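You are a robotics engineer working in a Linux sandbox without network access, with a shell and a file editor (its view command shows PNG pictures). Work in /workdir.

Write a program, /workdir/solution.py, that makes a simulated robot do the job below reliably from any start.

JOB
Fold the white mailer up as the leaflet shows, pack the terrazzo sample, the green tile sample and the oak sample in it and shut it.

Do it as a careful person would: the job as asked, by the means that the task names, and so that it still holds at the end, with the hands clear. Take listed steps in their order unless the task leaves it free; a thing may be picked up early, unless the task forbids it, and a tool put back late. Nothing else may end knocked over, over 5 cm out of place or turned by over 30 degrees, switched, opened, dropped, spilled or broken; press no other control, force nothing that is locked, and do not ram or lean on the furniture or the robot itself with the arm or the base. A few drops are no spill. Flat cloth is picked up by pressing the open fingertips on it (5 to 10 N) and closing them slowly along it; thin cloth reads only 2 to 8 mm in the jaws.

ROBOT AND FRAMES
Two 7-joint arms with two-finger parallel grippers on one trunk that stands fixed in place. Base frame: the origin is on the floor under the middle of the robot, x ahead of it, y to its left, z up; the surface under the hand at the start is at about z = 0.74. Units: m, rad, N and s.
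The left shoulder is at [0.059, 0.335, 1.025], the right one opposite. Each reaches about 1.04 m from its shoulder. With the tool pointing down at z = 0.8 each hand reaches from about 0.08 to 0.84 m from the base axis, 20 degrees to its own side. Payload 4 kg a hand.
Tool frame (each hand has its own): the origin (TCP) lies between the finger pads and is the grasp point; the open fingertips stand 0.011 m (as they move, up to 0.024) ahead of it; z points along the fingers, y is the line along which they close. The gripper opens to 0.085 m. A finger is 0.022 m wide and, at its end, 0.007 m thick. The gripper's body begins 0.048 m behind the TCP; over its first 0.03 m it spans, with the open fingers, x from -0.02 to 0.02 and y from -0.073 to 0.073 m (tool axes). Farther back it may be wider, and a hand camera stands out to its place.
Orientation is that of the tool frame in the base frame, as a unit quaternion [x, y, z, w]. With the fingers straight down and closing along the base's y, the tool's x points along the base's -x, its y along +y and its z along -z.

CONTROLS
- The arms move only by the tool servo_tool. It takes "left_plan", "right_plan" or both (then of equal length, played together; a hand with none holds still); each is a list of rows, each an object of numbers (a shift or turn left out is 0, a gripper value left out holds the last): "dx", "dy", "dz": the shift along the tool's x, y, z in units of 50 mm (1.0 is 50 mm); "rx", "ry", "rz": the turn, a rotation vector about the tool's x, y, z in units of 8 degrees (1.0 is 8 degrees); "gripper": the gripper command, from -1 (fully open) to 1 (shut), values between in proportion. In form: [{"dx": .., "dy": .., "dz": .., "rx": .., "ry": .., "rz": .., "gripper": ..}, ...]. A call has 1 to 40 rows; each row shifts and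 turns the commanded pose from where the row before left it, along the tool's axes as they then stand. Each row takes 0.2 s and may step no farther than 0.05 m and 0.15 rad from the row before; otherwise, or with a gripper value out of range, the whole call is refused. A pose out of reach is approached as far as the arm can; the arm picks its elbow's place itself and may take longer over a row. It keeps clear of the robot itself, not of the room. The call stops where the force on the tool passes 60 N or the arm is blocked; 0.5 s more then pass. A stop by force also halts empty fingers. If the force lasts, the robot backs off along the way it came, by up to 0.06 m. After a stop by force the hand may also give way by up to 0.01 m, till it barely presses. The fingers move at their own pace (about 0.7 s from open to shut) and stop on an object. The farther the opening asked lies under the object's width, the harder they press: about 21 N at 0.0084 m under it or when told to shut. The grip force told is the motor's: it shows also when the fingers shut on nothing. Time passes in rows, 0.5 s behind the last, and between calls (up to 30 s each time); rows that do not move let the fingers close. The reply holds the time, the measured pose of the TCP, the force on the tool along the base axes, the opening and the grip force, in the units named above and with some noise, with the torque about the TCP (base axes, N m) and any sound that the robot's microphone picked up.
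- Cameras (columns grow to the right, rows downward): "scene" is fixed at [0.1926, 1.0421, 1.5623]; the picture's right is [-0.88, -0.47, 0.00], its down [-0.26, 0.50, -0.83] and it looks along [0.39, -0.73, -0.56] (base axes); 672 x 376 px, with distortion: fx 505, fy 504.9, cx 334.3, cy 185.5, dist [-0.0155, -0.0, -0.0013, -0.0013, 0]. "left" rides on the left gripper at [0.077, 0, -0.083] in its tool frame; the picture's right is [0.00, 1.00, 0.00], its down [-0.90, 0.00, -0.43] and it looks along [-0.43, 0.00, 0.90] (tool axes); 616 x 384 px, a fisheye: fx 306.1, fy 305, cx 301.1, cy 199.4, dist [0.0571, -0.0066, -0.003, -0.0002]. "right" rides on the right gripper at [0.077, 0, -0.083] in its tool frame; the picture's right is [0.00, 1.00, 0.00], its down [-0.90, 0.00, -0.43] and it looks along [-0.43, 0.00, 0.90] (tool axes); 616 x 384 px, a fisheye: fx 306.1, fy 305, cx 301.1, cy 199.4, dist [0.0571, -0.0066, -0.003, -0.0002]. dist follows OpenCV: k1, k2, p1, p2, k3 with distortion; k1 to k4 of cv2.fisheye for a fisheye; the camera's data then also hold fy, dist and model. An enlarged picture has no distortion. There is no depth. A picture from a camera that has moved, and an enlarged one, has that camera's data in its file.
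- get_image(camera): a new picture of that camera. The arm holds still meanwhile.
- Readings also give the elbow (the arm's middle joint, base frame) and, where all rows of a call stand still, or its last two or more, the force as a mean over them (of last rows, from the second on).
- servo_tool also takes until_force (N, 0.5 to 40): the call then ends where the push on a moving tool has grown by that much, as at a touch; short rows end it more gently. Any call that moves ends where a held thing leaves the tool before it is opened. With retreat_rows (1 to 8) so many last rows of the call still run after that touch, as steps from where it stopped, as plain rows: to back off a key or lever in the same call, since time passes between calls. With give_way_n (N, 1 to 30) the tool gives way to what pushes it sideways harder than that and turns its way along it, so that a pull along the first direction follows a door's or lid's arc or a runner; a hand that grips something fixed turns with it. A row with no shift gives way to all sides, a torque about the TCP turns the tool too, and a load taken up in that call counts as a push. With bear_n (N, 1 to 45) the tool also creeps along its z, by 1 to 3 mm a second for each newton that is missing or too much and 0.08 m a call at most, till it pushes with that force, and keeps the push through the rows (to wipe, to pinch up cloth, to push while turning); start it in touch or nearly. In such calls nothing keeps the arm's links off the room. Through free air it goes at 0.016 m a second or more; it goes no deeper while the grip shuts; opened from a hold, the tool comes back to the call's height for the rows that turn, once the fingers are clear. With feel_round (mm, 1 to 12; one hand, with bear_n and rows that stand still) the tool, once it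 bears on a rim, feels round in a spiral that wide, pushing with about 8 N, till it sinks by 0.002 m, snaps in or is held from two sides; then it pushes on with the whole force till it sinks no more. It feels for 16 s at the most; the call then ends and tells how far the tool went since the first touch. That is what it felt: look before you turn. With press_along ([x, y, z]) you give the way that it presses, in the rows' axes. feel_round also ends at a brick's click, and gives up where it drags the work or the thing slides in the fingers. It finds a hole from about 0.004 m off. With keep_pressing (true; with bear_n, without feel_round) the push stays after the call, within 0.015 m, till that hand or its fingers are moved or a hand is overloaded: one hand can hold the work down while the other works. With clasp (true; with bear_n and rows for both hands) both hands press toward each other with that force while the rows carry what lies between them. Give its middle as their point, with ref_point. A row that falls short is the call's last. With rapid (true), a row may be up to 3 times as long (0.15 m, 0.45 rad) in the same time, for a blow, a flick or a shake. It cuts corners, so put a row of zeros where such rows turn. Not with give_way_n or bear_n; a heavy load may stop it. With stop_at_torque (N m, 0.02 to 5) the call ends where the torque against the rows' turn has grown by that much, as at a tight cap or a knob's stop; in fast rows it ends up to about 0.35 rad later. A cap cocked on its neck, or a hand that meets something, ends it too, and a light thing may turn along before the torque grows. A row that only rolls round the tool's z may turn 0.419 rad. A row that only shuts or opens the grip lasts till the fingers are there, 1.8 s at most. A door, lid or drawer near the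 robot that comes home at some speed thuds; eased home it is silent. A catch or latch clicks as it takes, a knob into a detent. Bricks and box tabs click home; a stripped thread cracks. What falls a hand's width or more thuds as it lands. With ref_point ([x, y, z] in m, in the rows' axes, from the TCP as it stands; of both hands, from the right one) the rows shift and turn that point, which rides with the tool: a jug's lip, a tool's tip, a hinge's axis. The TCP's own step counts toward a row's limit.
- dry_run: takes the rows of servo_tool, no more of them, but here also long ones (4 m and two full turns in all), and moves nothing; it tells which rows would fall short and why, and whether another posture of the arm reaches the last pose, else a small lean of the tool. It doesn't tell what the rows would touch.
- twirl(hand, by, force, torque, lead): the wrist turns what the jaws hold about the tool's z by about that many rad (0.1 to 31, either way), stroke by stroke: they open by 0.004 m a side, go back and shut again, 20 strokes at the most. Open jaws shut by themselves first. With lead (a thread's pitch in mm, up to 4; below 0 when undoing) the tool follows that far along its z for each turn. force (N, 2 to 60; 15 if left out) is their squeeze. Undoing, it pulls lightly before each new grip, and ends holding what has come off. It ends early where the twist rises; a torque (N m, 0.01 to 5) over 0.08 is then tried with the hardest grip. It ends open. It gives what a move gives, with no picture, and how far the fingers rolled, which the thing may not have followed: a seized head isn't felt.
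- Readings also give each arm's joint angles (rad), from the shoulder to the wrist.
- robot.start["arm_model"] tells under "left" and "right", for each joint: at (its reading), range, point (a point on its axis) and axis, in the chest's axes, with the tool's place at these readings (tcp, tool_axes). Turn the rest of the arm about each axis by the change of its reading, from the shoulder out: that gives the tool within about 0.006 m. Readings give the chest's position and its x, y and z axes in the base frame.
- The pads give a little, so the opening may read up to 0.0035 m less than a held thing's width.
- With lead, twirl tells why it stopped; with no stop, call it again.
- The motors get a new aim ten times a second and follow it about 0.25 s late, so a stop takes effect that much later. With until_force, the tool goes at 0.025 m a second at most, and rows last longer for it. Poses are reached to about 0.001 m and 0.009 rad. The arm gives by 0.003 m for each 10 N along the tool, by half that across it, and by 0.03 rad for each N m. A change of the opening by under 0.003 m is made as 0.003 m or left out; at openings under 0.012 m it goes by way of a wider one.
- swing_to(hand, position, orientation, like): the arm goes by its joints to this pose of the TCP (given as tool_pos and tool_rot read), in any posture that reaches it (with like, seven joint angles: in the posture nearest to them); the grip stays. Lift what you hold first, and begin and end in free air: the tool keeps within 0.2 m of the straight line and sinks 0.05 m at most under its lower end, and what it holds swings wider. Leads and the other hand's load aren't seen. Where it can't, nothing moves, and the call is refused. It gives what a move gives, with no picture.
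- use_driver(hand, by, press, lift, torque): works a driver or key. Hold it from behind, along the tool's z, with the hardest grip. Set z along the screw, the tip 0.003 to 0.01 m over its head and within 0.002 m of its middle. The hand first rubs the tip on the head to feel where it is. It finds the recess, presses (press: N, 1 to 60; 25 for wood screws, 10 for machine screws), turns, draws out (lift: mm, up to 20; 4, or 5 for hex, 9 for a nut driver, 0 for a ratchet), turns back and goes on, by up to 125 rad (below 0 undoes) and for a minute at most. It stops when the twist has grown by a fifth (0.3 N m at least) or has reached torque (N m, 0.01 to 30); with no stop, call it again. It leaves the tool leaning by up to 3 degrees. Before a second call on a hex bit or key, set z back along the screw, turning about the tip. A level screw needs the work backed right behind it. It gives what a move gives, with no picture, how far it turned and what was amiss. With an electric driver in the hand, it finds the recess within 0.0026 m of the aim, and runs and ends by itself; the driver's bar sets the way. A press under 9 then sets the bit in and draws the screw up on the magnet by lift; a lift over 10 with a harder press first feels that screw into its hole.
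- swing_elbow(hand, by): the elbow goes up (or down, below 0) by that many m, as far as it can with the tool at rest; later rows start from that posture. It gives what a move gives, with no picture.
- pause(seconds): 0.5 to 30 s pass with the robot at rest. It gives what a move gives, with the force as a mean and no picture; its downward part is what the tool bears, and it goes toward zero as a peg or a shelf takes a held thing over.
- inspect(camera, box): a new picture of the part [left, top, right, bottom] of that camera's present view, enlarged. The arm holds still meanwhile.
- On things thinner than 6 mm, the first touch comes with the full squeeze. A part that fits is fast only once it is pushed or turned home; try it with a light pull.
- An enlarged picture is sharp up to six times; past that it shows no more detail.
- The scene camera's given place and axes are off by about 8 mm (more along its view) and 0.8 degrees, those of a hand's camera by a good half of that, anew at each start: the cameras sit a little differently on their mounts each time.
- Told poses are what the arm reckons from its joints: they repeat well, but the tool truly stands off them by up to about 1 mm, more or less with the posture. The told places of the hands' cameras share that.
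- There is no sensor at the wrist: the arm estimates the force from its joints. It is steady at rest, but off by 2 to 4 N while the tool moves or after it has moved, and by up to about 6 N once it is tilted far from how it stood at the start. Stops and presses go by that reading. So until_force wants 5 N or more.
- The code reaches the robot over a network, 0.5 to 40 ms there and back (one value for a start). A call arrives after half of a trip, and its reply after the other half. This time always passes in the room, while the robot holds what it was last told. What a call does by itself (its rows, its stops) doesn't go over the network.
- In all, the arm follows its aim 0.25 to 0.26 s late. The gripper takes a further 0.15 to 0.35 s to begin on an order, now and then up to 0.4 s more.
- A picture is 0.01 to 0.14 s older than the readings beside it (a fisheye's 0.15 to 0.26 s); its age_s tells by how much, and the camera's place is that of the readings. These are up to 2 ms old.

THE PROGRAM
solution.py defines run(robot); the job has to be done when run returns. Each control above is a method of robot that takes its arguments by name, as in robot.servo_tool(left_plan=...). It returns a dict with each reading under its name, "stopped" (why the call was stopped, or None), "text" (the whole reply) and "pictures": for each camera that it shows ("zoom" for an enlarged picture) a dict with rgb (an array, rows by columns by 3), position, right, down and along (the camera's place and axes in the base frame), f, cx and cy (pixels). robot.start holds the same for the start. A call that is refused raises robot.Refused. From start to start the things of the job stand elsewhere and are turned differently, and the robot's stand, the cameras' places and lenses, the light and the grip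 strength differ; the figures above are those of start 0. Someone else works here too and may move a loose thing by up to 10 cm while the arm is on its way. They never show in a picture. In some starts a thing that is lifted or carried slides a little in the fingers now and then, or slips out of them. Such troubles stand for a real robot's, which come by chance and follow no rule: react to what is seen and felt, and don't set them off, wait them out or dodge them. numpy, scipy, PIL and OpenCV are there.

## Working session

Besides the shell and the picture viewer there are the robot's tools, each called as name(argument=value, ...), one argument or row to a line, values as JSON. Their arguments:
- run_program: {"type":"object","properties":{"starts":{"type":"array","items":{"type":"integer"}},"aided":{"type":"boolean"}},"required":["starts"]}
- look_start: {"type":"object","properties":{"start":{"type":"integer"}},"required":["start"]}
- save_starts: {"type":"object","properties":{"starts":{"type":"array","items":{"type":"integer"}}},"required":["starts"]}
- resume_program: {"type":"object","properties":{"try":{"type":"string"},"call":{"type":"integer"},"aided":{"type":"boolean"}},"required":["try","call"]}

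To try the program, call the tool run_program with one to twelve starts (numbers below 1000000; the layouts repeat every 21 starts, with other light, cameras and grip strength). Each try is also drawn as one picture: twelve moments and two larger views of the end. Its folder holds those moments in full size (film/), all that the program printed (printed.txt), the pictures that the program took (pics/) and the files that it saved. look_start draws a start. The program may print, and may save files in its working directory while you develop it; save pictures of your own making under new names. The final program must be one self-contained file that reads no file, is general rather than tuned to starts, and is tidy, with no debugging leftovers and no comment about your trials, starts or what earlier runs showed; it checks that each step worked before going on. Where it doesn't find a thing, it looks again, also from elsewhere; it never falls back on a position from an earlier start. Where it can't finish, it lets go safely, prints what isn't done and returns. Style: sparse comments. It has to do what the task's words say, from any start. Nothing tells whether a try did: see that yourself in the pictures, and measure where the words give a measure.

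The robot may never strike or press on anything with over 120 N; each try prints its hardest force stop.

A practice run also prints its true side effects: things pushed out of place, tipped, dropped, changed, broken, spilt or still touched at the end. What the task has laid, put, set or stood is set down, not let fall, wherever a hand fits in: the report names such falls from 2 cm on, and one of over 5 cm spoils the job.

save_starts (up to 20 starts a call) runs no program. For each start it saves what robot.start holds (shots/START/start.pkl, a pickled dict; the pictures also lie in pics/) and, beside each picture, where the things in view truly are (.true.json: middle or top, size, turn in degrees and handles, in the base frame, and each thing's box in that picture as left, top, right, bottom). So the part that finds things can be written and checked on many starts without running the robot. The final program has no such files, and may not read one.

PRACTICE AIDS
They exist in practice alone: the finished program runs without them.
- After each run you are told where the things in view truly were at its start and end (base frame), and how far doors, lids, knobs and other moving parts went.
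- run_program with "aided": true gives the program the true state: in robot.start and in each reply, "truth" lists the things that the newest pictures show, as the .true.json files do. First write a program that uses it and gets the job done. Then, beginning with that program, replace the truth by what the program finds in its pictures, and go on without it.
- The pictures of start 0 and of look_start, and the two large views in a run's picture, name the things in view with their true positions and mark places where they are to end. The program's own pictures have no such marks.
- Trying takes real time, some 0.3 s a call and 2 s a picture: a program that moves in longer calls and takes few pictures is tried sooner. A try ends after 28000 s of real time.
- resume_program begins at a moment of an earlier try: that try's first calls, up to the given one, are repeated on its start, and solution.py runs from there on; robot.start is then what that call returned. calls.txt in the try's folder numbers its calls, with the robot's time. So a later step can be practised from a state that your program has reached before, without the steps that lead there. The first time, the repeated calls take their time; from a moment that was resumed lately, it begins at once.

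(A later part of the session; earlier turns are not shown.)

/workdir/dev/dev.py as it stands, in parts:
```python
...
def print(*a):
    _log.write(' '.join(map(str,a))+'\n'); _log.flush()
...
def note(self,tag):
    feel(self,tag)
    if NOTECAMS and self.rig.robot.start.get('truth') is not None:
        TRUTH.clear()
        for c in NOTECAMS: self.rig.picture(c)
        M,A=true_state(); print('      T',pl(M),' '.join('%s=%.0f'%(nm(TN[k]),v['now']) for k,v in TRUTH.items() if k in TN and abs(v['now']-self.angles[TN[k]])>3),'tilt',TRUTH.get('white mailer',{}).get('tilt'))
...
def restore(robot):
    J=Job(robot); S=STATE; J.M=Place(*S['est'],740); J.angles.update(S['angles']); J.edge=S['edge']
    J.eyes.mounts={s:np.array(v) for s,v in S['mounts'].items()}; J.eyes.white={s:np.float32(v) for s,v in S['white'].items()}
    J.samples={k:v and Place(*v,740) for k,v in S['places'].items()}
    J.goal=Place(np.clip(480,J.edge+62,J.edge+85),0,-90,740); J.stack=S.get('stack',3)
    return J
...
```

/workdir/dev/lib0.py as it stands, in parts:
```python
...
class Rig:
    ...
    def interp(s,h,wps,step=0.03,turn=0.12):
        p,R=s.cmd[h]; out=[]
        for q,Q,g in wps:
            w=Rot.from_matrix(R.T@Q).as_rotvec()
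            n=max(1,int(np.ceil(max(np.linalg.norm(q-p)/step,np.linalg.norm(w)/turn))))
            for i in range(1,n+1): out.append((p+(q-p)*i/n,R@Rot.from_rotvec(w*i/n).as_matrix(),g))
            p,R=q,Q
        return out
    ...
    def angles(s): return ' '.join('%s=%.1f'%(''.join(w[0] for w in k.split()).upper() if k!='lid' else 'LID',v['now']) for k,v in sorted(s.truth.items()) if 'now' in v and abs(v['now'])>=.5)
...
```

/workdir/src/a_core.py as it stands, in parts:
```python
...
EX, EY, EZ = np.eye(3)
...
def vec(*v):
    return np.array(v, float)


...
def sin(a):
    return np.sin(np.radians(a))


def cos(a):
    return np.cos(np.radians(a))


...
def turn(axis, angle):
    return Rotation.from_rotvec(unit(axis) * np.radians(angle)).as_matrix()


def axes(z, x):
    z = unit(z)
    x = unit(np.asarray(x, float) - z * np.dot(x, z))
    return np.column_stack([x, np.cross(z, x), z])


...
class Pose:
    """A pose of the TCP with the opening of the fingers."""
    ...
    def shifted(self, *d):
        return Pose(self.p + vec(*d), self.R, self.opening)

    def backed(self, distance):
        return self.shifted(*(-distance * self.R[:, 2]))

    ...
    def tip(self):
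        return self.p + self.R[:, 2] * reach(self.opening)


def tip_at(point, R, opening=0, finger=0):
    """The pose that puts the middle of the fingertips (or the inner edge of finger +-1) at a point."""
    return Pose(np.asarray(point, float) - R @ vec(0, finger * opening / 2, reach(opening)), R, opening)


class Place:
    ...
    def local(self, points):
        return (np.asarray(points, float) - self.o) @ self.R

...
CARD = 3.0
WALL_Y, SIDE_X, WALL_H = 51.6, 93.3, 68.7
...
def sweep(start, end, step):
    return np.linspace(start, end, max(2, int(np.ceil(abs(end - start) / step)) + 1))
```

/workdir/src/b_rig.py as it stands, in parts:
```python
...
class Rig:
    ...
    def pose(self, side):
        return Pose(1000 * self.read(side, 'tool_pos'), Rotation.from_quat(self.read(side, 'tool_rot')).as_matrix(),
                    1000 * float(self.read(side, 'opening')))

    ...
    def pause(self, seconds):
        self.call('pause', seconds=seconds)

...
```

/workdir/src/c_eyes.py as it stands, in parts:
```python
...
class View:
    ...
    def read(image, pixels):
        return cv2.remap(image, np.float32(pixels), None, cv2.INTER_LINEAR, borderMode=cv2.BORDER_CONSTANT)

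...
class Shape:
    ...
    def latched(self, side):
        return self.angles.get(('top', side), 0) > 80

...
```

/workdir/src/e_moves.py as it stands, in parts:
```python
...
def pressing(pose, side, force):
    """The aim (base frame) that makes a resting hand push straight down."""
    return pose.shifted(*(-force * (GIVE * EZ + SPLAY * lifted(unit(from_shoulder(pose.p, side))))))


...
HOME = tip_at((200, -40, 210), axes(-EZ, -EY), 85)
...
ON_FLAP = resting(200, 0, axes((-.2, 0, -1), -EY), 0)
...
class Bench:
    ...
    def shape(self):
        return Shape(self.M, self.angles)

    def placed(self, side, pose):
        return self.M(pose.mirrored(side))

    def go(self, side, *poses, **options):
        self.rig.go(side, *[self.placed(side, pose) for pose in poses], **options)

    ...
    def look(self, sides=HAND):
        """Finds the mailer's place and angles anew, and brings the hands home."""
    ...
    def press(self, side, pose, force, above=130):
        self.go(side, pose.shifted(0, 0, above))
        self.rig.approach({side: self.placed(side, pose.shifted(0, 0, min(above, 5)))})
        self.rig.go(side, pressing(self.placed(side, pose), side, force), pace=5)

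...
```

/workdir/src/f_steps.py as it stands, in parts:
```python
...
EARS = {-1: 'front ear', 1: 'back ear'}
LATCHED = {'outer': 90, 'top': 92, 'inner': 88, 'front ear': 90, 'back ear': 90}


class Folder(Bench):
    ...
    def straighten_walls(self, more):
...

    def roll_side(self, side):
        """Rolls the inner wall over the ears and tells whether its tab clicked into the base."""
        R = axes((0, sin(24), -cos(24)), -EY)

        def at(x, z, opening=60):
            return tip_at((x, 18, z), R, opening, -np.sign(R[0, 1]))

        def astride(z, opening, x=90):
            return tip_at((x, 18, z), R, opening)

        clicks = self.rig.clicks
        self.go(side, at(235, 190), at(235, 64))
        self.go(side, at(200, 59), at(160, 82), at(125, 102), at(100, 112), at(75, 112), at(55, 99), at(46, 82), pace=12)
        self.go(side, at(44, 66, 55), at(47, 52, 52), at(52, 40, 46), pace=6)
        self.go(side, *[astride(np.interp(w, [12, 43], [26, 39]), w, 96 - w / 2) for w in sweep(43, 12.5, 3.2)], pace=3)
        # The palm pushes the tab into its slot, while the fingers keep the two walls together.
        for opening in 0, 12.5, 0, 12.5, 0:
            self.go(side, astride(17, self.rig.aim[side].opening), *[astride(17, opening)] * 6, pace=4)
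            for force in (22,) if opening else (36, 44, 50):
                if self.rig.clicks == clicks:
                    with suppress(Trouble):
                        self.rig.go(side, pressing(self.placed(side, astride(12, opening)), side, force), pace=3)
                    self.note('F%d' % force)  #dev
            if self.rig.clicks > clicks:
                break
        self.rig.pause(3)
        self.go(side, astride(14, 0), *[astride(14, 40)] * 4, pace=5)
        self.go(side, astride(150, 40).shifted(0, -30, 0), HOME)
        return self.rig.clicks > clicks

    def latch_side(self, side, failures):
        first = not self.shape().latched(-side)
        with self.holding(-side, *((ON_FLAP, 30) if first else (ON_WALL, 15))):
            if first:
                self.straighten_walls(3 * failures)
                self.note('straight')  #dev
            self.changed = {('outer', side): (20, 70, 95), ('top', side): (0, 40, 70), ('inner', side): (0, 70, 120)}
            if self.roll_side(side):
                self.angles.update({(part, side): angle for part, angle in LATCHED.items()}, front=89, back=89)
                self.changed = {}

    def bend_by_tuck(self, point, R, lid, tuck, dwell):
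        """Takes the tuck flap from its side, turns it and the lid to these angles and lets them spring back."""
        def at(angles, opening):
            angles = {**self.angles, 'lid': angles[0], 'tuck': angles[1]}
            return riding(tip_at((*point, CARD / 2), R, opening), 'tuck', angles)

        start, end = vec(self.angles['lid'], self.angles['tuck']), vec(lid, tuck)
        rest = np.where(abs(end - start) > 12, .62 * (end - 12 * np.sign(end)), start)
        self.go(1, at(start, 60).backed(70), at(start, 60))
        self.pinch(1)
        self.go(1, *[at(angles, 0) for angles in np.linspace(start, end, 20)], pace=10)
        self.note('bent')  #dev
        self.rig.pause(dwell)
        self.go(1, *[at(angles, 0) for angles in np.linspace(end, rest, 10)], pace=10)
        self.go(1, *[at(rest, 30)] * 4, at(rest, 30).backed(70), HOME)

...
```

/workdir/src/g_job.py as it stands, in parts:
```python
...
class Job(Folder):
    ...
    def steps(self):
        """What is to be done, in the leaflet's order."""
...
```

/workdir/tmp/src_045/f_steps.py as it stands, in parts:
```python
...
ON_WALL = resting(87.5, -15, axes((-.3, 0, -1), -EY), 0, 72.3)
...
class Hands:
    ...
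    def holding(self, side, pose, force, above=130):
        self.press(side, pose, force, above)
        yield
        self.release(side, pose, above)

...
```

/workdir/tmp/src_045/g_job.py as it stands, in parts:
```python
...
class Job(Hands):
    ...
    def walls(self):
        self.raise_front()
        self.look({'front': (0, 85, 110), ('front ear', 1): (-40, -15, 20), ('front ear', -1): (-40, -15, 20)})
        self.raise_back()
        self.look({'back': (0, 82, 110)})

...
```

```bash
cd /workdir; for s in 0 1 12; do echo "=== $s"; grep -n -A12 "latch the left" runs/046_start$s/log.txt | cut -c1-190 | head -14; done; cat shots/3/pics/000_scene.true.json | head -c 3500
```

```text
=== 0
173:== latch the left wall
174-#504 1085s CONFIRM 0.64 72 0.9 (478.0 0.7 -90.4) err [ 0.7 -0.2 -0.3] f=89 b=87 lid=5 tuck=-2 fe=90/90 be=90/85 o=90/42 t=92/-0 i=88/35 w=1/0 | true: 
175-   !! call 510 servo_tool None ['heard: click']
176-#510 1103s F36 | r [ 84.7 -14.4  72.1] o0 F[ 0  1 13] j[ 43  41 118] | l [-90.3  19.   11.6] o9 F[-2  0 38] j[95 39 57]
177-      T (477.0 0.7 -90.0) oL=90 iL=100 beL=90 tL=80 tilt 0
178-   find 0.52250236 230.87802 0.52250236 230.87802 0.3003710383629837
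179-#525 1122s LOOK 0.52 (478.2 0.9 -90.9) err [ 1.   0.1 -0.3] f=90 b=89 lid=5 tuck=-2 fe=90/90 be=90/90 o=90/90 t=92/92 i=88/88 w=1/0 | true: 
180-== lay the lid back
181-   find 0.40821892 32.33091 0.40821892 32.33091 0.5602076654509971
182-#531 1135s CONFIRM 0.41 32 0.6 (478.2 0.9 -90.9) err [ 1.   0.2 -0.3] f=90 b=89 lid=5 tuck=-2 fe=90/90 be=90/90 o=90/90 t=92/92 i=88/88 w=1/0 | true: 
183-#534 1147s bent | r [ 48.3 147.  162. ] o3 F[-4  0  3] j[-21  74  62] | l [-83.6 -13.8  72.2] o0 F[ 3  2 13] j[ 43  42 120]
184-      T (477.6 -2.2 -91.0) lid=-39 back=85 tilt 0
185-#549 1170s LOOK 0.64 (477.1 -0.4 -91.4) err [ 1.2 -0.1 -0.2] f=90 b=88 lid=-18 tuck=-2 fe=90/90 be=90/90 o=90/90 t=92/92 i=88/88 w=2/1 | true:  t[ 721 -253  748 -165    0] g[ 617 -429  7
=== 1
185:== latch the left wall
186-#467 968s CONFIRM 0.56 52 0.8 (481.7 -1.1 -91.5) err [-0.6 -0.6 -0.1] f=89 b=88 lid=4 fe=90/88 be=90/85 o=90/40 t=92/-1 i=88/37 w=1/0 | true: 
187-   !! call 473 servo_tool None ['heard: click']
188-#473 986s F36 | r [ 85.7 -16.2  72.4] o0 F[ 0  1 13] j[ 41  39 120] | l [-90.6  18.4  12. ] o9 F[-3 -1 40] j[95 36 58]
189-      T (482.3 -0.3 -91.5) oL=90 iL=100 beL=90 tR=88 tL=81 iR=91 tilt 0
190-   find 0.5491792 265.6048 0.5491792 265.6048 0.18339529502245086
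191-#488 1005s LOOK 0.55 (481.5 -1.0 -91.6) err [-0.1 -0.4 -0.2] f=89 b=89 lid=4 fe=90/90 be=90/90 o=90/90 t=92/92 i=88/88 w=1/0 | true: 
192-== lay the lid back
193-   find 0.5252859 53.06684 0.5252859 53.06684 0.6120645163150183
194-#494 1016s CONFIRM 0.53 53 0.6 (481.5 -1.0 -91.6) err [-0.1 -0.4 -0.2] f=89 b=89 lid=4 fe=90/90 be=90/90 o=90/90 t=92/92 i=88/88 w=1/0 | true: 
195-#497 1028s bent | r [ 48.9 145.6 162.9] o3 F[-1 -1  6] j[-24  74  64] | l [-84.1 -14.5  72. ] o0 F[ 2 -1 14] j[ 41  41 124]
196-      T (481.7 -3.3 -91.9) lid=-39 back=86 tR=88 tilt 0
197-#512 1050s LOOK 0.62 (481.1 -2.4 -92.2) err [-0.2 -0.4 -0.1] f=89 b=88 lid=-19 fe=90/90 be=90/90 o=90/90 t=92/92 i=88/88 w=2/1 | true:  t[ 622 -355  748   89    0] g[ 731 -380  748   69 
=== 12
124:== latch the left wall
125-#402 832s CONFIRM 0.58 60 0.2 (470.3 1.5 -91.6) err [1.  0.2 0.3] f=89 b=88 lid=4 fe=90/88 be=90/85 o=90/42 t=92/-1 i=88/36 w=1/-0 | true: iR=92
126-   !! call 408 servo_tool None ['heard: click']
127-#408 849s F36 | r [ 82.8 -15.3  71.5] o0 F[ 0  2 12] j[ 45  40 115] | l [-89.9  19.2  11.6] o9 F[-2 -1 37] j[96 38 56]
128-      T (469.0 1.3 -91.8) oL=90 iL=98 beL=90 tL=82 tilt 0
129-#423 867s LOOK 0.55 (469.7 1.6 -91.6) err [1.1 0.5 0. ] f=90 b=89 lid=4 fe=90/90 be=90/90 o=90/90 t=92/92 i=88/88 w=2/-0 | true: 
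130-== lay the lid back
131-   find 0.5225515 54.08667 0.5225515 54.08667 0.35875446407515355
132-#429 877s CONFIRM 0.52 54 0.4 (469.7 1.6 -91.6) err [ 1.1  0.4 -0. ] f=90 b=89 lid=4 fe=90/90 be=90/90 o=90/90 t=92/92 i=88/88 w=2/-0 | true: 
133-#432 889s bent | r [ 47.  146.1 161.1] o3 F[-4 -1  2] j[-20  71  63] | l [-83.7 -14.3  72.4] o0 F[ 3  0 12] j[ 42  41 121]
134-      T (469.0 -1.6 -91.8) lid=-39 back=85 tilt 0
135-#447 911s LOOK 0.65 (469.4 0.4 -91.8) err [1.4 0.4 0. ] f=89 b=88 lid=-18 fe=90/90 be=90/90 o=90/90 t=92/92 i=88/88 w=2/1 | true:  t[ 724 -338  748  150    0] g[ 695 -476  748   95    0]
136-== pack the terrazzo sample
{"time_s": 0.0, "things": [{"name": "white mailer", "centre": [0.577, 0.04, 0.741], "size": [0.186, 0.103, 0.003], "yaw": -116.0, "tilt": 0, "foot_top_z": [0.74, 0.743], "box": [258, 148, 323, 199]}, {"name": "terrazzo sample", "centre": [0.769, -0.22, 0.748], "size": [0.1, 0.052, 0.016], "yaw": 0.0, "tilt": 0, "foot_top_z": [0.74, 0.756], "box": [349, 229, 395, 252]}, {"name": "white mailer inside", "top": [0.58, 0.039, 0.743], "size": [0.142, 0.076], "yaw": -116.0}, {"name": "green tile sample", "centre": [0.825, -0.393, 0.748], "size": [0.105, 0.05, 0.016], "yaw": 148.0, "tilt": 0, "foot_top_z": [0.74, 0.756], "box": [381, 284, 439, 329]}, {"name": "oak sample", "centre": [0.848, 0.221, 0.748], "size": [0.11, 0.052, 0.016], "yaw": 109.0, "tilt": 0, "foot_top_z": [0.74, 0.756], "box": [365, 116, 396, 142]}, {"name": "white mailer left front ear", "centre": [0.551, 0.179, 0.741], "handles": [[0.562, 0.192, 0.741]], "moves": "turns", "axis": [0.9, -0.45, 0.0], "pivot": [0.539, 0.16, 0.741], "now": -0.0, "shut_open": [90.0, 0.0], "box": [272, 135, 297, 148]}, {"name": "white mailer front wall", "centre": [0.5, 0.079, 0.741], "moves": "turns",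 "axis": [0.45, 0.9, 0.0], "pivot": [0.53, 0.063, 0.741], "now": 0.0, "shut_open": [90.0, 0.0], "box": [238, 143, 291, 187]}, {"name": "white mailer left outer wall", "centre": [0.634, 0.155, 0.741], "moves": "turns", "axis": [0.9, -0.45, 0.0], "pivot": [0.618, 0.124, 0.741], "now": -0.0, "shut_open": [90.0, 0.0], "box": [291, 135, 333, 156]}, {"name": "white mailer left wall top", "centre": [0.65, 0.189, 0.741], "moves": "turns", "axis": [0.9, -0.45, 0.0], "pivot": [0.649, 0.186, 0.741], "now": -0.0, "shut_open": [90.0, 0.0], "box": [303, 134, 332, 143]}, {"name": "white mailer left inner wall", "centre": [0.667, 0.222, 0.741], "handles": [[0.679, 0.246, 0.741]], "moves": "turns", "axis": [0.9, -0.45, 0.0], "pivot": [0.652, 0.192, 0.741], "now": -0.0, "shut_open": [90.0, 0.0], "box": [304, 123, 340, 142]}, {"name": "white mailer right inner wall", "centre": [0.486, -0.141, 0.741], "handles": [[0.474, -0.165, 0.741]], "moves": "turns", "axis": [-0.9, 0.45, 0.0], "pivot": [0.501, -0.111, 0.741], "now": -0.0, "shut_open": [90.0, 0.0], "box": [230, 206, 278, 237]}, {"name": "white mailer right wall top", "centre": [0.503, -0.108, 0.741], "moves": "turns", "axis": [-0.9, 0.45, 0.0], "pivot": [0.504, -0.105, 0.741], "now": -0.0, "shut_open": [90.0, 0.0], "box": [244, 205, 279, 218]}, {"name": "white mailer left back ear", "centre": [0.702, 0.104, 0.741], "handles": [[0.706, 0.12, 0.741]], "moves": "turns", "axis": [0.9, -0.45, 0.0], "pivot": [0.694, 0.082, 0.741], "now": 0.0, "shut_open": [90.0, 0.0], "box": [323, 148, 346, 163]}, {"name": "white mailer right front ear", "centre": [0.451, -0.023, 0.741], "handles": [[0.447, -0.039, 0.741]], "moves": "turns", "axis": [-0.9, 0.45, 0.0], "pivot": [0.459, -0.001, 0.741], "now": -0.0, "shut_open": [90.0, 0.0], "box": [233, 180, 258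, 198]}, {"name": "white mailer back wall", "centre": [0.654, 0.002, 0.741], "moves": "turns", "axis": [-0.45, -0.9, 0.0], "pivot": [0.623, 0.017, 0.741], "now": -0.0, "shut_open": [90.0, 0.0], "box": [293, 157, 344, 206]}, {"name": "white mailer right outer wall", "centre": [0.519, -0.074, 0.741], "moves": "turns", "axis": [-0.9, 0.45, 0.0], "pivot": [0.535, -0.043, 0.741], "now": -0.0, "shut_open": [90.0, 0.0], "box": [243, 187, 293, 217]}]}
```

```bash
cd /workdir; cat > dev/x2.py <<'P'
def main(robot):
    self=restore(robot); rig=self.rig; side=1
    self.press(-1,ON_FLAP,40); self.straighten_walls(0)
    R = axes((0, sin(24), -cos(24)), -EY)
    def at(x, z, opening=60): return tip_at((x, 18, z), R, opening, -np.sign(R[0, 1]))
    def astride(z, opening, x=90): return tip_at((x, 18, z), R, opening)
    self.go(side, at(235, 190), at(235, 64))
    self.go(side, at(200, 59), at(160, 82), at(125, 102), at(100, 112), at(75, 112), at(55, 99), at(46, 82), pace=12)
    self.go(side, at(44, 66, 55), at(47, 52, 52), at(52, 40, 46), pace=6)
    self.go(side, *[astride(np.interp(w, [12, 43], [26, 39]), w, 96 - w / 2) for w in sweep(43, 12.5, 3.2)], pace=3)
    self.note('26')
    for opening in 8.5, 7, 5.5:
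        self.go(side, astride(16, rig.aim[side].opening), *[astride(16, 14)]*5, pace=4)
        self.note('wide got %.1f g%.0f'%(rig.pose(side).opening,rig.read(side,'grip_force')))
        self.go(side, *[astride(16, opening)] * 7, pace=4)
        self.note('closed got %.1f g%.0f'%(rig.pose(side).opening,rig.read(side,'grip_force')))
        for force in 14,22,30,38,46:
            P=pressing(self.placed(side, astride(12, opening)), side, force)
            rig.go(side,P,pace=3)
            self.note('o%.1f F%d got %.1f g%.0f'%(opening,force,rig.pose(side).opening,rig.read(side,'grip_force')))
            if rig.clicks: break
        if rig.clicks: break
P
dev/b x2.py 314 046_start3
```

```text
(no output)
```

resume_program(
  try="runs/046_start3",
  call=314,
  aided=true,
)

```text
start 3: the program ran to its end; ended at 747 s after 35 calls; force stops 0; side effects: sample box right side is still touched; sample box right roll is still touched; sample box right inner is still touched; sample box left inner is still touched; picture: runs/049_start3/film.png
truly, at the start (base frame, m): white mailer middle [0.577, 0.04, 0.741], turned -116.0 degrees; terrazzo sample middle [0.769, -0.22, 0.748], turned 0.0 degrees; white mailer inside top [0.58, 0.039, 0.743], turned -116.0 degrees; green tile sample middle [0.825, -0.393, 0.748], turned 148.0 degrees; oak sample middle [0.848, 0.221, 0.748], turned 109.0 degrees; white mailer left front ear middle [0.551, 0.179, 0.741], turned to -0.0 degrees (shut 90.0, open 0.0); white mailer front wall middle [0.5, 0.079, 0.741], turned to 0.0 degrees (shut 90.0, open 0.0); white mailer left outer wall middle [0.634, 0.155, 0.741], turned to -0.0 degrees (shut 90.0, open 0.0); white mailer left wall top middle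 [0.65, 0.189, 0.741], turned to -0.0 degrees (shut 90.0, open 0.0); white mailer left inner wall middle [0.667, 0.222, 0.741], turned to -0.0 degrees (shut 90.0, open 0.0); white mailer right inner wall middle [0.486, -0.141, 0.741], turned to -0.0 degrees (shut 90.0, open 0.0); white mailer right wall top middle [0.503, -0.108, 0.741], turned to -0.0 degrees (shut 90.0, open 0.0); white mailer left back ear middle [0.702, 0.104, 0.741], turned to 0.0 degrees (shut 90.0, open 0.0); white mailer right front ear middle [0.451, -0.023, 0.741], turned to -0.0 degrees (shut 90.0, open 0.0); white mailer back wall middle [0.654, 0.002, 0.741], turned to -0.0 degrees (shut 90.0, open 0.0); white mailer right outer wall middle [0.519, -0.074, 0.741], turned to -0.0 degrees (shut 90.0, open 0.0)
truly, at the end (base frame, m): white mailer middle [0.507, 0.008, 0.742], turned -92.0 degrees; terrazzo sample middle [0.74, -0.241, 0.748], turned 0.0 degrees; white mailer inside top [0.511, 0.008, 0.744], turned -92.0 degrees; green tile sample middle [0.737, -0.393, 0.748], turned 148.0 degrees; oak sample middle [0.729, 0.243, 0.748], turned 105.0 degrees; white mailer right outer wall middle [0.504, -0.086, 0.776], turned to 89.6 degrees (shut 90.0, open 0.0); white mailer right inner wall middle [0.504, -0.079, 0.777], turned to 93.3 degrees (shut 90.0, open 0.0); white mailer right back ear middle [0.534, -0.083, 0.775], turned to 89.4 degrees (shut 90.0, open 0.0); white mailer left inner wall middle [0.514, 0.211, 0.741], turned to 0.6 degrees (shut 90.0, open 0.0); white mailer right front ear middle [0.474, -0.081, 0.775], turned to 89.4 degrees (shut 90.0, open 0.0); white mailer right wall top middle [0.504, -0.083, 0.811], turned to 87.1 degrees (shut 90.0, open 0.0);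 white mailer left wall top middle [0.513, 0.174, 0.741], turned to 0.4 degrees (shut 90.0, open 0.0); white mailer left outer wall middle [0.512, 0.136, 0.742], turned to -1.3 degrees (shut 90.0, open 0.0); white mailer right lid wing middle [0.556, -0.102, 0.86], turned to 1.4 degrees (shut 90.0, open 0.0); white mailer back wall middle [0.56, 0.006, 0.777], turned to 87.6 degrees (shut 90.0, open 0.0); white mailer front wall middle [0.454, 0.009, 0.776], turned to 87.6 degrees (shut 90.0, open 0.0)
truly, parts that move: white mailer left front ear turns from 90 (shut) to 0 (open) degrees: -0 at the start, -0 to 88.2 on the way, 88.2 at the end; white mailer front wall turns from 90 (shut) to 0 (open) degrees: 0 at the start, 0 to 92.2 on the way, 87.6 at the end; white mailer left outer wall turns from 90 (shut) to 0 (open) degrees: -0 at the start, -1.3 to 0.1 on the way, -1.3 at the end; white mailer left wall top turns from 90 (shut) to 0 (open) degrees: -0 at the start, -0.4 to 0.4 on the way, 0.4 at the end; white mailer left inner wall turns from 90 (shut) to 0 (open) degrees: -0 at the start, -0 to 0.6 on the way, 0.6 at the end; white mailer right inner wall turns from 90 (shut) to 0 (open) degrees: -0 at the start, -0 to 126.4 on the way, 93.3 at the end; white mailer right wall top turns from 90 (shut) to 0 (open) degrees: -0 at the start, -0 to 87.1 on the way, 87.1 at the end; white mailer left back ear turns from 90 (shut) to 0 (open) degrees: 0 at the start, 0 to 84 on the way, 84 at the end
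```

```bash
cd /workdir; dev/l | cut -c1-170
```

```text
#328 736s 26 | r [89.7 19.9 31.9] o14 F[2 0 8] j[82 39 69] | l [-199.9    0.2    2.7] o0 F[-2 -6 44] j[ 50  44 132]
      T (506.6 7.6 -92.0) iR=126 tR=47 oR=90 beR=90 back=84 front=86 tilt 0
#331 739s wide got 13.6 g3 | r [90.1 20.4 19.7] o14 F[1 0 5] j[85 39 67] | l [-199.9    0.3    2.7] o0 F[-2 -6 44] j[ 50  44 132]
      T (506.6 7.6 -92.0) iR=122 oR=90 beR=90 tR=53 back=84 front=86 tilt 0
   !! call 334 servo_tool stopped in row 7 (right hand): the held thing left the tool; the commanded pose is now the measured one []
#335 742s closed got 9.2 g12 | r [91.6 18.8 16.4] o9 F[ 3  3 -1] j[85 39 66] | l [-200.4    1.     2.8] o0 F[-4 -4 47] j[ 51  43 132]
      T (507.4 8.0 -92.2) iR=121 oR=90 beR=90 tR=59 back=84 front=86 tilt 0
#338 744s o8.5 F14 got 9.2 g14 | r [91.7 19.  14.7] o9 F[ 5  1 18] j[88 39 63] | l [-200.4    1.     2.8] o0 F[-4 -4 47] j[ 51  43 132]
      T (507.4 8.0 -92.2) oR=90 iR=119 beR=90 tR=60 back=84 front=86 tilt 0
#341 745s o8.5 F22 got 9.2 g12 | r [91.8 19.  13.3] o9 F[ 4  2 23] j[88 38 63] | l [-200.4    1.     2.8] o0 F[-4 -4 46] j[ 51  43 132]
      T (507.4 8.0 -92.2) oR=90 iR=118 beR=90 tR=61 back=84 front=86 tilt 0
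#344 746s o8.5 F30 got 9.5 g14 | r [91.7 18.9 11.6] o10 F[ 4  2 28] j[88 38 63] | l [-200.4    1.     2.8] o0 F[-4 -4 46] j[ 51  43 132]
      T (507.4 8.0 -92.2) oR=90 iR=104 beR=90 tR=76 back=84 front=86 tilt 0
   !! call 347 servo_tool None ['heard: click']
#347 747s o8.5 F38 got 9.5 g13 | r [92.  18.8 10.1] o10 F[ 4  3 34] j[88 38 62] | l [-200.4    1.     2.8] o0 F[-4 -4 46] j[ 51  43 132]
      T (507.4 8.0 -92.2) oR=90 iR=93 beR=89 tR=87 back=88 front=88 tilt 0
```

```bash
cd /workdir; python3 - <<'P'
s=open('src/f_steps.py').read()
a=s.index("    def roll_side(self, side):"); b=s.index("    def bend_by_tuck(")
new='''    def roll_side(self, side):
        """Rolls the inner wall over the ears, and ends with the fingers astride both walls."""
        def at(x, z, opening=60):
            return tip_at((x, 18, z), ASTRIDE, opening, -np.sign(ASTRIDE[0, 1]))

        def leaning(a):
            Q, crease, pose = turn(EY, 90 - a), vec(SIDE_X, 0, CARD / 2), at(44, 62, 56)
            return Pose(crease + Q @ (pose.p - crease), Q @ pose.R, pose.opening)

        outer, top, inner = (self.angles[part, side] for part in ('outer', 'top', 'inner'))
        self.changed = {('outer', side): (20, 70, 95), ('top', side): (0, 40, 70), ('inner', side): (0, 70, 120)}
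        if top + inner < 80:
            self.go(side, at(235, 190), at(235, 64))
            self.go(side, at(200, 59), at(160, 82), at(125, 102), at(100, 112), at(75, 112), at(55, 99), at(46, 82),
                    at(44, 66, 55), pace=10)
        else:
            self.go(side, leaning(outer - 5).backed(70))
            self.go(side, *[leaning(a) for a in sweep(outer - 5, 90, 5)], pace=8)
        self.go(side, at(47, 52, 52), at(52, 40, 46), pace=6)
        self.go(side, *[tip_at((96 - w / 2, 18, np.interp(w, [12, 43], [26, 39])), ASTRIDE, w)
                        for w in sweep(43, 13.5, 3.2)], pace=3)
        self.changed.update({('top', side): (35, 50, 70), ('inner', side): (60, 80, 120)})

    def seat_tab(self, side):
        """The palm pushes the tab into its slot, and a click tells. A hard pinch would brake it."""
        def at(z, opening, x=90.0):
            return tip_at((x, 18, z), ASTRIDE, opening)

        clicks = self.rig.clicks
        for opening in 8.5, 7, 9.2, 5:
            self.go(side, at(17, self.rig.aim[side].opening), *[at(17, 13.5)] * 4, pace=4)
            self.go(side, *[at(17, opening)] * 7)
            x = side * self.M.local(self.rig.pose(side).tip())[0]
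            with suppress(Trouble):
                for force in 32, 40, 47:
                    if self.rig.clicks == clicks:
                        self.rig.go(side, pressing(self.placed(side, at(12, opening, x)), side, force), pace=3)
                        self.note('o%.1f F%d g%.0f' % (opening, force, self.rig.read(side, 'grip_force')))  #dev
            if self.rig.clicks > clicks:
                break
        self.rig.pause(3)
        self.go(side, at(14, opening, x), *[at(14, 40, x)] * 4, pace=5)
        self.go(side, at(150, 40, x).shifted(0, -30, 0), HOME)
        return self.rig.clicks > clicks

    def latch_side(self, side, failures):
        first = not self.shape().latched(-side)
        with self.holding(-side, *((ON_FLAP, 40) if first else (ON_WALL, 15))):
            if first:
                self.straighten_walls(3 * failures)
                self.note('straight')  #dev
            self.roll_side(side)
            if self.seat_tab(side):
                self.angles.update({(part, side): angle for part, angle in LATCHED.items()}, front=89, back=89)
                self.changed = {}

'''
s=s[:a]+new+s[b:]
s=s.replace("""'back ear': 90}
""","""'back ear': 90}
ASTRIDE = axes((0, sin(24), -cos(24)), -EY)
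""",1)
open('src/f_steps.py','w').write(s)
P
cat > dev/x2.py <<'P'
def main(robot):
    self=restore(robot); rig=self.rig; side=1
    # first attempt is broken off before the tab is pressed, to test the second try
    with self.holding(-1,ON_FLAP,40):
        self.straighten_walls(0); self.roll_side(1); self.note('rolled')
        at=lambda z,o: tip_at((90,18,z),ASTRIDE,o)
        self.go(1,*[at(30,60)]*4,pace=5); self.go(1,at(150,60).shifted(0,-30,0),HOME)
    self.look()
    S=list(self.steps()); names=[n for n,_ in S]
    for n,f in S[names.index('latch the right wall'):]:
        print('==',n); f()
P
dev/b x2.py 314 046_start3; cat src/c_eyes.py
```

```text
# ---------------------------------------------------------------- seeing

TABLE_Z = 740.0
SAMPLES = {'terrazzo': (100, 52, 16), 'green tile': (105, 50, 16), 'oak': (110, 52, 16)}
BLOOM = .55  # pixels by which bright card seems to swell
RIDGE = 1.2
CELL = 4.0
GRID = np.stack(np.meshgrid(np.arange(240, 1060, CELL), np.arange(-680, 680, CELL), indexing='ij'), -1)


def raster(polygons, corner=GRID[0, 0], shape=GRID.shape[:2]):
    mask = np.zeros(shape, np.uint8)
    for polygon in polygons:
        cells = (np.asarray(polygon)[:, :2] - corner) / CELL
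        cv2.fillPoly(mask, [np.round(16 * cells[:, ::-1]).astype(np.int32)], 1, shift=4)
    return mask


def lifted(outline, z=0.0):
    outline = np.asarray(outline, float)
    return np.concatenate([outline, np.full(outline.shape[:-1] + (1,), z)], -1)


def oblong(length, width, z=0.0):
    return lifted(both_sides([(length / 2, -width / 2), (length / 2, width / 2)]), z)


BLANK = [lifted(panel[3]) for panel in PANELS.values()]


class View:
    """A picture of a hand's camera. mount corrects the camera's told place and axes."""

    def __init__(self, picture, side, mount):
        self.side, self.mount = side, mount
        self.rgb = picture['rgb'].astype(np.float32)
        self.origin = 1000 * np.array(picture['position'])
        self.R = np.column_stack([picture[name] for name in ('right', 'down', 'along')])
        self.centre, self.focal = vec(picture['cx'], picture['cy']), vec(picture['f'], picture['fy'])
        self.lens = np.r_[np.array(picture['dist'])[::-1], 1]
        bright = cv2.blur(self.rgb.max(2), (3, 3))
        bright /= np.median(bright[:240])
        dim = cv2.connectedComponents(cv2.morphologyEx(np.uint8(bright < .36), cv2.MORPH_OPEN, np.ones((7, 7))))[1]
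        black = cv2.morphologyEx(np.uint8(bright < .17), cv2.MORPH_OPEN, np.ones((7, 7)))
        grippers = black | (np.isin(dim, dim[-1]) & (dim > 0))
        self.clear = np.float32(cv2.dilate(grippers, np.ones((23, 23))) == 0)

    def balance(self, white):
        """level is high on card, lit or shaded, and low on the brown of the table and of cut edges."""
        self.white = white
        self.level = np.float32(2.5 * self.rgb[..., 2] / white[2] - 1.5 * self.rgb[..., 0] / white[0])

    def eye(self):
        return self.origin + self.R @ self.mount[:3]

    def project(self, points, mount=None):
        mount = self.mount if mount is None else mount
        local = ((points - self.origin) @ self.R - mount[:3]) @ Rotation.from_rotvec(mount[3:], degrees=True).as_matrix()
        radius = np.maximum(np.hypot(local[..., 0], local[..., 1]), 1e-9)
        angle = np.minimum(np.arctan2(radius, local[..., 2]), 1.4)
        return self.centre + self.focal * local[..., :2] * (angle * np.polyval(self.lens, angle ** 2) / radius)[..., None]

    @staticmethod
    def read(image, pixels):
        return cv2.remap(image, np.float32(pixels), None, cv2.INTER_LINEAR, borderMode=cv2.BORDER_CONSTANT)

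    def covered(self, polygons):
        mask = np.zeros(self.rgb.shape[:2], np.uint8)
        for polygon in polygons:
            outline = np.linspace(polygon, np.roll(polygon, -1, 0), 4, endpoint=False, axis=1).reshape(-1, 3)
            cv2.fillPoly(mask, [np.round(self.project(outline)).astype(np.int32)], 1)
        return np.float32(cv2.dilate(mask, np.ones((3, 3))))

    def from_above(self, height):
        """The colours of a level plane on GRID, and where they are seen."""
        pixels = self.project(lifted(GRID, TABLE_Z + height))
        return self.read(self.rgb, pixels), self.read(self.clear, pixels) > .99


def search(evidence, polygons, yaws, rim):
    """Finds the place where the evidence is high in the polygons and low round them."""
    size = int(max(np.linalg.norm(polygon, axis=1).max() for polygon in polygons) / CELL) + rim + 2
    padded = np.pad(np.float32(evidence), size)
    best = -np.inf, None
    for yaw in yaws:
        inside = raster([polygon @ turn(EZ, yaw).T for polygon in polygons], -size * CELL, (2 * size + 1,) * 2)
        around = cv2.dilate(inside, np.ones((2 * rim + 1,) * 2)) - inside
        score = cv2.matchTemplate(padded, np.float32(inside / inside.sum() - around / around.sum()) / 2, cv2.TM_CCORR)
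        cell = np.unravel_index(score.argmax(), score.shape)
        if score[cell] > best[0]:
            best = score[cell], Place(*GRID[cell], yaw, TABLE_Z)
    return best


def blend(maps):
    return sum(value * weight for value, weight in maps) / np.maximum(sum(weight * 1. for _, weight in maps), .01)


def make_edges():
    """Points along the outlines of both faces: panel, point, way out of it, normal, crease (the base for a cut)."""
    rows = []
    flat = [np.float32(panel[3]) for panel in PANELS.values()]
    for index, outline in enumerate(flat):
        for a, b in zip(outline, np.roll(outline, -1, 0)):
            out = unit((b[1] - a[1], a[0] - b[0]))
            out *= np.sign(out @ (a - outline.mean(0)))
            count = int(np.linalg.norm(b - a) / 6)
            for t in (np.arange(count) + .5) / max(count, 1):
                p = a + t * (b - a)
                notch_or_tab = abs(p[0]) < 14 and p[1] < -120 or abs(p[1]) < 14 and abs(p[0]) > 236
                beyond = tuple(map(float, p + .6 * out))
                crease = max([max(index, other) for other, shape in enumerate(flat)
                              if cv2.pointPolygonTest(shape, beyond, False) >= 0], default=0)
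                if not notch_or_tab:
                    rows += [(index, (*p, z), (*out, 0), (0, 0, face), crease) for z, face in ((0, -1), (CARD, 1))]
    return [np.array(column) for column in zip(*rows)]


EDGE_PANEL, EDGE_POINT, EDGE_OUT, EDGE_NORMAL, EDGE_CREASE = make_edges()


class Shape:
    """The mailer at a place, with its creases at some angles."""

    def __init__(self, place, angles):
        self.place, self.angles = place, angles
        frames = fold(angles).values()
        self.R = np.array([place.R @ R for R, _ in frames])
        self.t = np.array([place.world(t) for _, t in frames])
        self.ridge = np.clip(-EDGE_NORMAL[:, 2] * vec(*[angles.get(name, 0) for name in PANELS])[EDGE_CREASE], 0, 90)
        self.points = self.turned(EDGE_POINT + RIDGE * sin(self.ridge)[:, None] * EDGE_OUT) + self.t[EDGE_PANEL]

    def turned(self, vectors):
        return np.einsum('nij,nj->ni', self.R[EDGE_PANEL], vectors)

    def latched(self, side):
        return self.angles.get(('top', side), 0) > 80

    def hidden(self):
        inside = ['tuck', ('wing', 1), ('wing', -1)] if self.angles.get('lid', 0) > 80 else []
        return inside + [(ear, side) for side in HAND if self.latched(side) for ear in ('front ear', 'back ear')]

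    def polygons(self):
        return [(panel + (0, 0, CARD / 2)) @ R.T + t for panel, R, t in zip(BLANK, self.R, self.t)]

    def depth(self, eye, targets, own):
        """How far behind each target its ray meets another panel than its own."""
        nearest = np.full(len(targets), np.inf)
        for index, (panel, R, t) in enumerate(zip(BLANK, self.R, self.t)):
            start, ray = (eye - t) @ R, (targets - eye) @ R
            share = (CARD / 2 - start[2]) / (ray[:, 2] + 1e-9)
            offset = (start + share[:, None] * ray)[:, None] - panel
            side = np.roll(panel, -1, 0) - panel
            area = side[:, 0] * offset[..., 1] - side[:, 1] * offset[..., 0]
            inside = ((area >= 0).all(1) | (area <= 0).all(1)) & (share > 0) & (own != index)
            nearest = np.minimum(nearest, np.where(inside, share, np.inf))
        return (nearest - 1) * np.linalg.norm(targets - eye, axis=1)

    def edges(self, view, unknown=()):
        """The outline points where the level drops in a view: their numbers, pixels, and the way of the drop."""
        eye, normal, out = view.eye(), self.turned(EDGE_NORMAL), self.turned(EDGE_OUT)
        sight = eye - self.points
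        sight /= np.linalg.norm(sight, axis=1, keepdims=True)
        face, cut = (normal * sight).sum(1) > .2, (EDGE_CREASE == 0) & ((out * sight).sum(1) > .4)
        lit = (self.ridge > 50) & (normal[:, 2] > .8)
        pixels = view.project(self.points)
        known = np.array([not set(lineage(name)) & {*unknown, *self.hidden()} for name in PANELS])[EDGE_PANEL]
        which = np.flatnonzero((face | cut) & known & (view.read(view.clear, pixels[None])[0] > .99))
        points, pixels, out, normal, own = (column[which] for column in (self.points, pixels, out, normal, EDGE_PANEL))
        face, cut = face[which, None], cut[which, None]
        along = view.project(points + np.cross(normal, out)) - pixels
        step = along[:, ::-1] * (1, -1) / np.linalg.norm(along, axis=1, keepdims=True)
        step *= np.sign((step * (view.project(points + np.where(cut, -normal, out)) - pixels)).sum(1, keepdims=True))
        card_beside = self.depth(eye, points + np.where(face, 5 * out, 2 * normal), own) < 1e6
        free = ((self.depth(eye, points - np.where(cut, .5, 3) * out, own) > 0)
                & np.where(face[:, 0], cut[:, 0] | lit[which] | ~card_beside, card_beside))
        return which[free], pixels[free], step[free]

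    def support(self, views, unknown=()):
        """By how much the pictures speak for this shape rather than against it."""
        drops = [steps_across(view, pixels, step, 1.5)[1].max(1)
                 for view in views for _, pixels, step in [self.edges(view, unknown)] if len(pixels)]
        return sum((np.clip(drop / .25, 0, 1) - .45).sum() for drop in drops)

    def bent(self, angles):
        return Shape(self.place, {**self.angles, **angles})


def steps_across(view, pixels, step, window):
    """How much darker it gets at each offset along step; the offsets are half a pixel apart."""
    offsets = np.arange(-window - 1.5, window + 1.6, .5)
    line = pixels[:, None] + (offsets[:, None] + BLOOM) * step[:, None]
    along = step[:, None, ::-1] * (1, -1)
    level = sum(view.read(view.level, line + k * along) for k in (-1.5, -.5, .5, 1.5)) / 4
    return offsets[3:-3], (level[:, :-6] + level[:, 1:-5] + level[:, 2:-4] - level[:, 4:-2] - level[:, 5:-1] - level[:, 6:]) / 3


def fit(views, shape, spreads, windows, calibrate=False, unknown=()):
    """Moves the mailer's outline onto the edges in the pictures. spreads tells how unsure each angle is."""
    names = list(spreads)
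    mounts = {view.side: view.mount for view in views} if calibrate else {}
    x = np.r_[shape.place.x, shape.place.y, shape.place.yaw, [shape.angles.get(name, 0) for name in names]]
    count = len(x)
    prior = np.r_[x, np.zeros(6 * len(mounts))]
    spread = np.r_[15, 15, 5, [spreads[name] for name in names], [5, 5, 5, .6, .6, .6] * len(mounts)]
    x = np.concatenate([x, *mounts.values()])

    def shape_of(x):
        return Shape(Place(*x[:3], shape.place.z), {**shape.angles, **dict(zip(names, x[3:]))})

    for window in windows:
        now = shape_of(x)
        nudged = [shape_of(x + .1 * e).points for e in np.eye(len(x))[:count]]
        slopes, misses, weights = [], [], []
        for view in views:
            which, pixels, step = now.edges(view, unknown)
            if not len(which):
                continue
            offsets, drop = steps_across(view, pixels, step, window)
            peak = np.clip((drop * np.exp(-.5 * (offsets / window) ** 2)).argmax(1), 1, len(offsets) - 2)
            a, b, c = (drop[np.arange(len(peak)), peak + k] for k in (-1, 0, 1))
            misses.append(offsets[peak] + np.clip(.25 * (c - a) / np.maximum(2 * b - a - c, 1e-6), -.5, .5))
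            weights.append(np.clip(b / .25, 0, 1) ** 2)
            moved = [view.project(points[which]) for points in nudged]
            for side in mounts:
                moved += [view.project(now.points[which], view.mount + .1 * e * (side == view.side)) for e in np.eye(6)]
            slopes.append(((np.array(moved) - pixels) * step).sum(2).T / .1)
        if not slopes:
            return shape, 0
        slopes, misses, weights = map(np.concatenate, (slopes, misses, weights))
        change = np.zeros(len(x))
        for scale in np.geomspace(window, max(window / 6, .5), 5):
            w = weights / (1 + ((misses - slopes @ change) / scale) ** 2) / (3 * scale) ** 2
            normal = slopes.T @ (slopes * w[:, None]) + np.diag(spread ** -2.)
            change = np.linalg.solve(normal, slopes.T @ (w * misses) + (prior - x) / spread ** 2)
        x = x + change
        for mount, value in zip(mounts.values(), x[count:].reshape(-1, 6)):
            mount[:] = value
    return shape_of(x), np.mean(weights * (abs(misses) < 1.2))


def locate(views, shape, unknown):
    """Searches a wide area for a mailer of this shape."""
    moves = np.stack(np.meshgrid(*[np.arange(-130, 131, 10)] * 2, 0), -1).reshape(-1, 1, 3)
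    probes = []
    for view in views:
        which = shape.edges(view, unknown)[0]
        which = which[shape.depth(view.eye(), (shape.points + 12 * shape.turned(EDGE_OUT))[which], EDGE_PANEL[which]) > 1e6][::3]
        rims = [shape.place.local((shape.points + k * shape.turned(EDGE_OUT))[which]) for k in (-8, 8)]
        probes += [(view, cv2.blur(view.level, (5, 5)), rims)] * (len(which) > 0)
    best = 0, shape.place
    for yaw in shape.place.yaw + np.arange(-48, 49, 4):
        place, score = Place(shape.place.x, shape.place.y, yaw, TABLE_Z), np.zeros(len(moves))
        for view, level, rims in probes:
            inner, outer = (view.project(place.world(points) + moves) for points in rims)
            score += (np.clip(view.read(level, inner) - view.read(level, outer), -.3, .3) * view.read(view.clear, outer)).sum(1)
        if score.max() > best[0]:
            best = score.max(), Place(*(place.o + moves[score.argmax(), 0])[:2], yaw, TABLE_Z)
    return Shape(best[1], shape.angles)


def follow(views, shape, ranges):
    """Finds the mailer again. ranges holds the least and the greatest angle of the creases that may have changed."""
    expected, unknown = shape.angles, set(ranges)
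    shape, _ = fit(views, shape, {}, (14, 14, 10, 6, 4, 3), unknown=unknown)
    for _ in range(2):
        for name, (low, high) in ranges.items():
            unknown.discard(name)
            shape = max((shape.bent({name: angle}) for angle in sweep(low, high, 2.5)),
                        key=lambda other: other.support(views, unknown) - min(abs(other.angles[name] - expected[name]) / 10, 3))
        spreads = {name: 4 if abs(angle) > 8 else 1 for name, angle in shape.angles.items()}
        for side in filter(shape.latched, HAND):
            spreads = {name: spread for name, spread in spreads.items() if name[1] != side or name[0] == 'wing'}
            spreads.update(front=1, back=1)
        shape, match = fit(views, shape, spreads, (6, 4, 2))
    return shape, match


def find(views, guess, ranges):
    near = follow(views, guess, ranges)
    if near[1] > .55:
        return near
    far = follow(views, locate(views, guess, ranges), ranges)
    print('   find', near[1], near[0].support(views), far[1], far[0].support(views), far[0].place.distance(guess.place))  #dev
    return max(near, far, key=lambda found: found[0].support(views))


def table_edge(views):
    """Where the brown of the table begins, or None."""
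    rise = []
    for view in views:
        rgb, seen = view.from_above(0)
        colour = np.log((rgb + 1) / view.white)
        seen &= (colour[..., 2] < -.25) & (abs(GRID[..., 1]) < 480)
        brown = colour[..., 0] - colour[..., 2]
        rise.append([np.median((brown[i:i + 5].mean(0) - brown[i - 5:i].mean(0))[columns]) if columns.sum() > 20 else 0
                     for i in range(5, 80) for columns in [seen[i - 5:i + 5].all(0)]])
    rise = np.max(rise, 0)
    return GRID[5 + rise.argmax(), 0, 0] - CELL / 2 if rise.max() > .06 else None


def likeness(name, colour):
    """From -1 to 1: how much colours, as logarithms of their share of white, are those of a sample."""
    red, green, blue = np.moveaxis(colour, -1, 0)
    return np.clip({'terrazzo': (green + .25) * 10,
                    'green tile': (green - red - .05) * 14,
                    'oak': np.minimum((1.5 * red - blue - .2) * 10, (red + .6) * 8)}[name], -1, 1)


class Eyes:
    def __init__(self, rig):
        self.rig = rig
        self.mounts = {side: np.zeros(6) for side in HAND}
        self.white = {}

    def views(self, sides=HAND):
        self.rig.pause(.5)
        views = [View(self.rig.picture(HAND[side]), side, self.mounts[side]) for side in sides]
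        for view in views:
            if view.side not in self.white:
                rgb, seen = view.from_above(CARD)
                near = rgb[seen & (abs(GRID[..., 0] - 620) < 230) & (abs(GRID[..., 1]) < 380)]
                self.white[view.side] = np.median(near[near[:, 2] >= np.percentile(near[:, 2], 88)], 0)
            view.balance(self.white[view.side])
        return views

    @staticmethod
    def blank(views, calibrate=False):
        evidence = blend([(np.clip((rgb[..., 2] / view.white[2] - .8) * 10, -1, 1), seen)
                          for view in views for rgb, seen in [view.from_above(CARD)]])
        score, place = search(evidence, BLANK, range(0, 360, 3), 5)
        if score > .6:
            shape, match = fit(views, Shape(place, {}), {}, (12, 8, 4, 3, 2), calibrate)
            return shape if match > .3 else None

    @staticmethod
    def sample(name, views, mailer):
        """The place of a sample on the table, or None. What the mailer covers is left out."""
        maps = []
        for view in views:
            pixels = view.project(lifted(GRID, TABLE_Z + SAMPLES[name][2]))
            value = likeness(name, np.log((view.read(view.rgb, pixels) + 1) / view.white))
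            covered = view.read(view.covered(mailer.polygons()), pixels) > .5
            maps.append((np.where(covered, -1, value), np.where(covered, .1, 1) * (view.read(view.clear, pixels) > .99)))
        outline, evidence = [oblong(*SAMPLES[name][:2])], blend(maps)
        _, place = search(evidence, outline, range(0, 180, 9), 3)
        score, place = search(evidence, outline, place.yaw + np.arange(-6, 7, 1.5), 3)
        print('   sample', name, round(float(score), 2), place.x, place.y, place.yaw)  #dev
        return place if score > .62 else None
```

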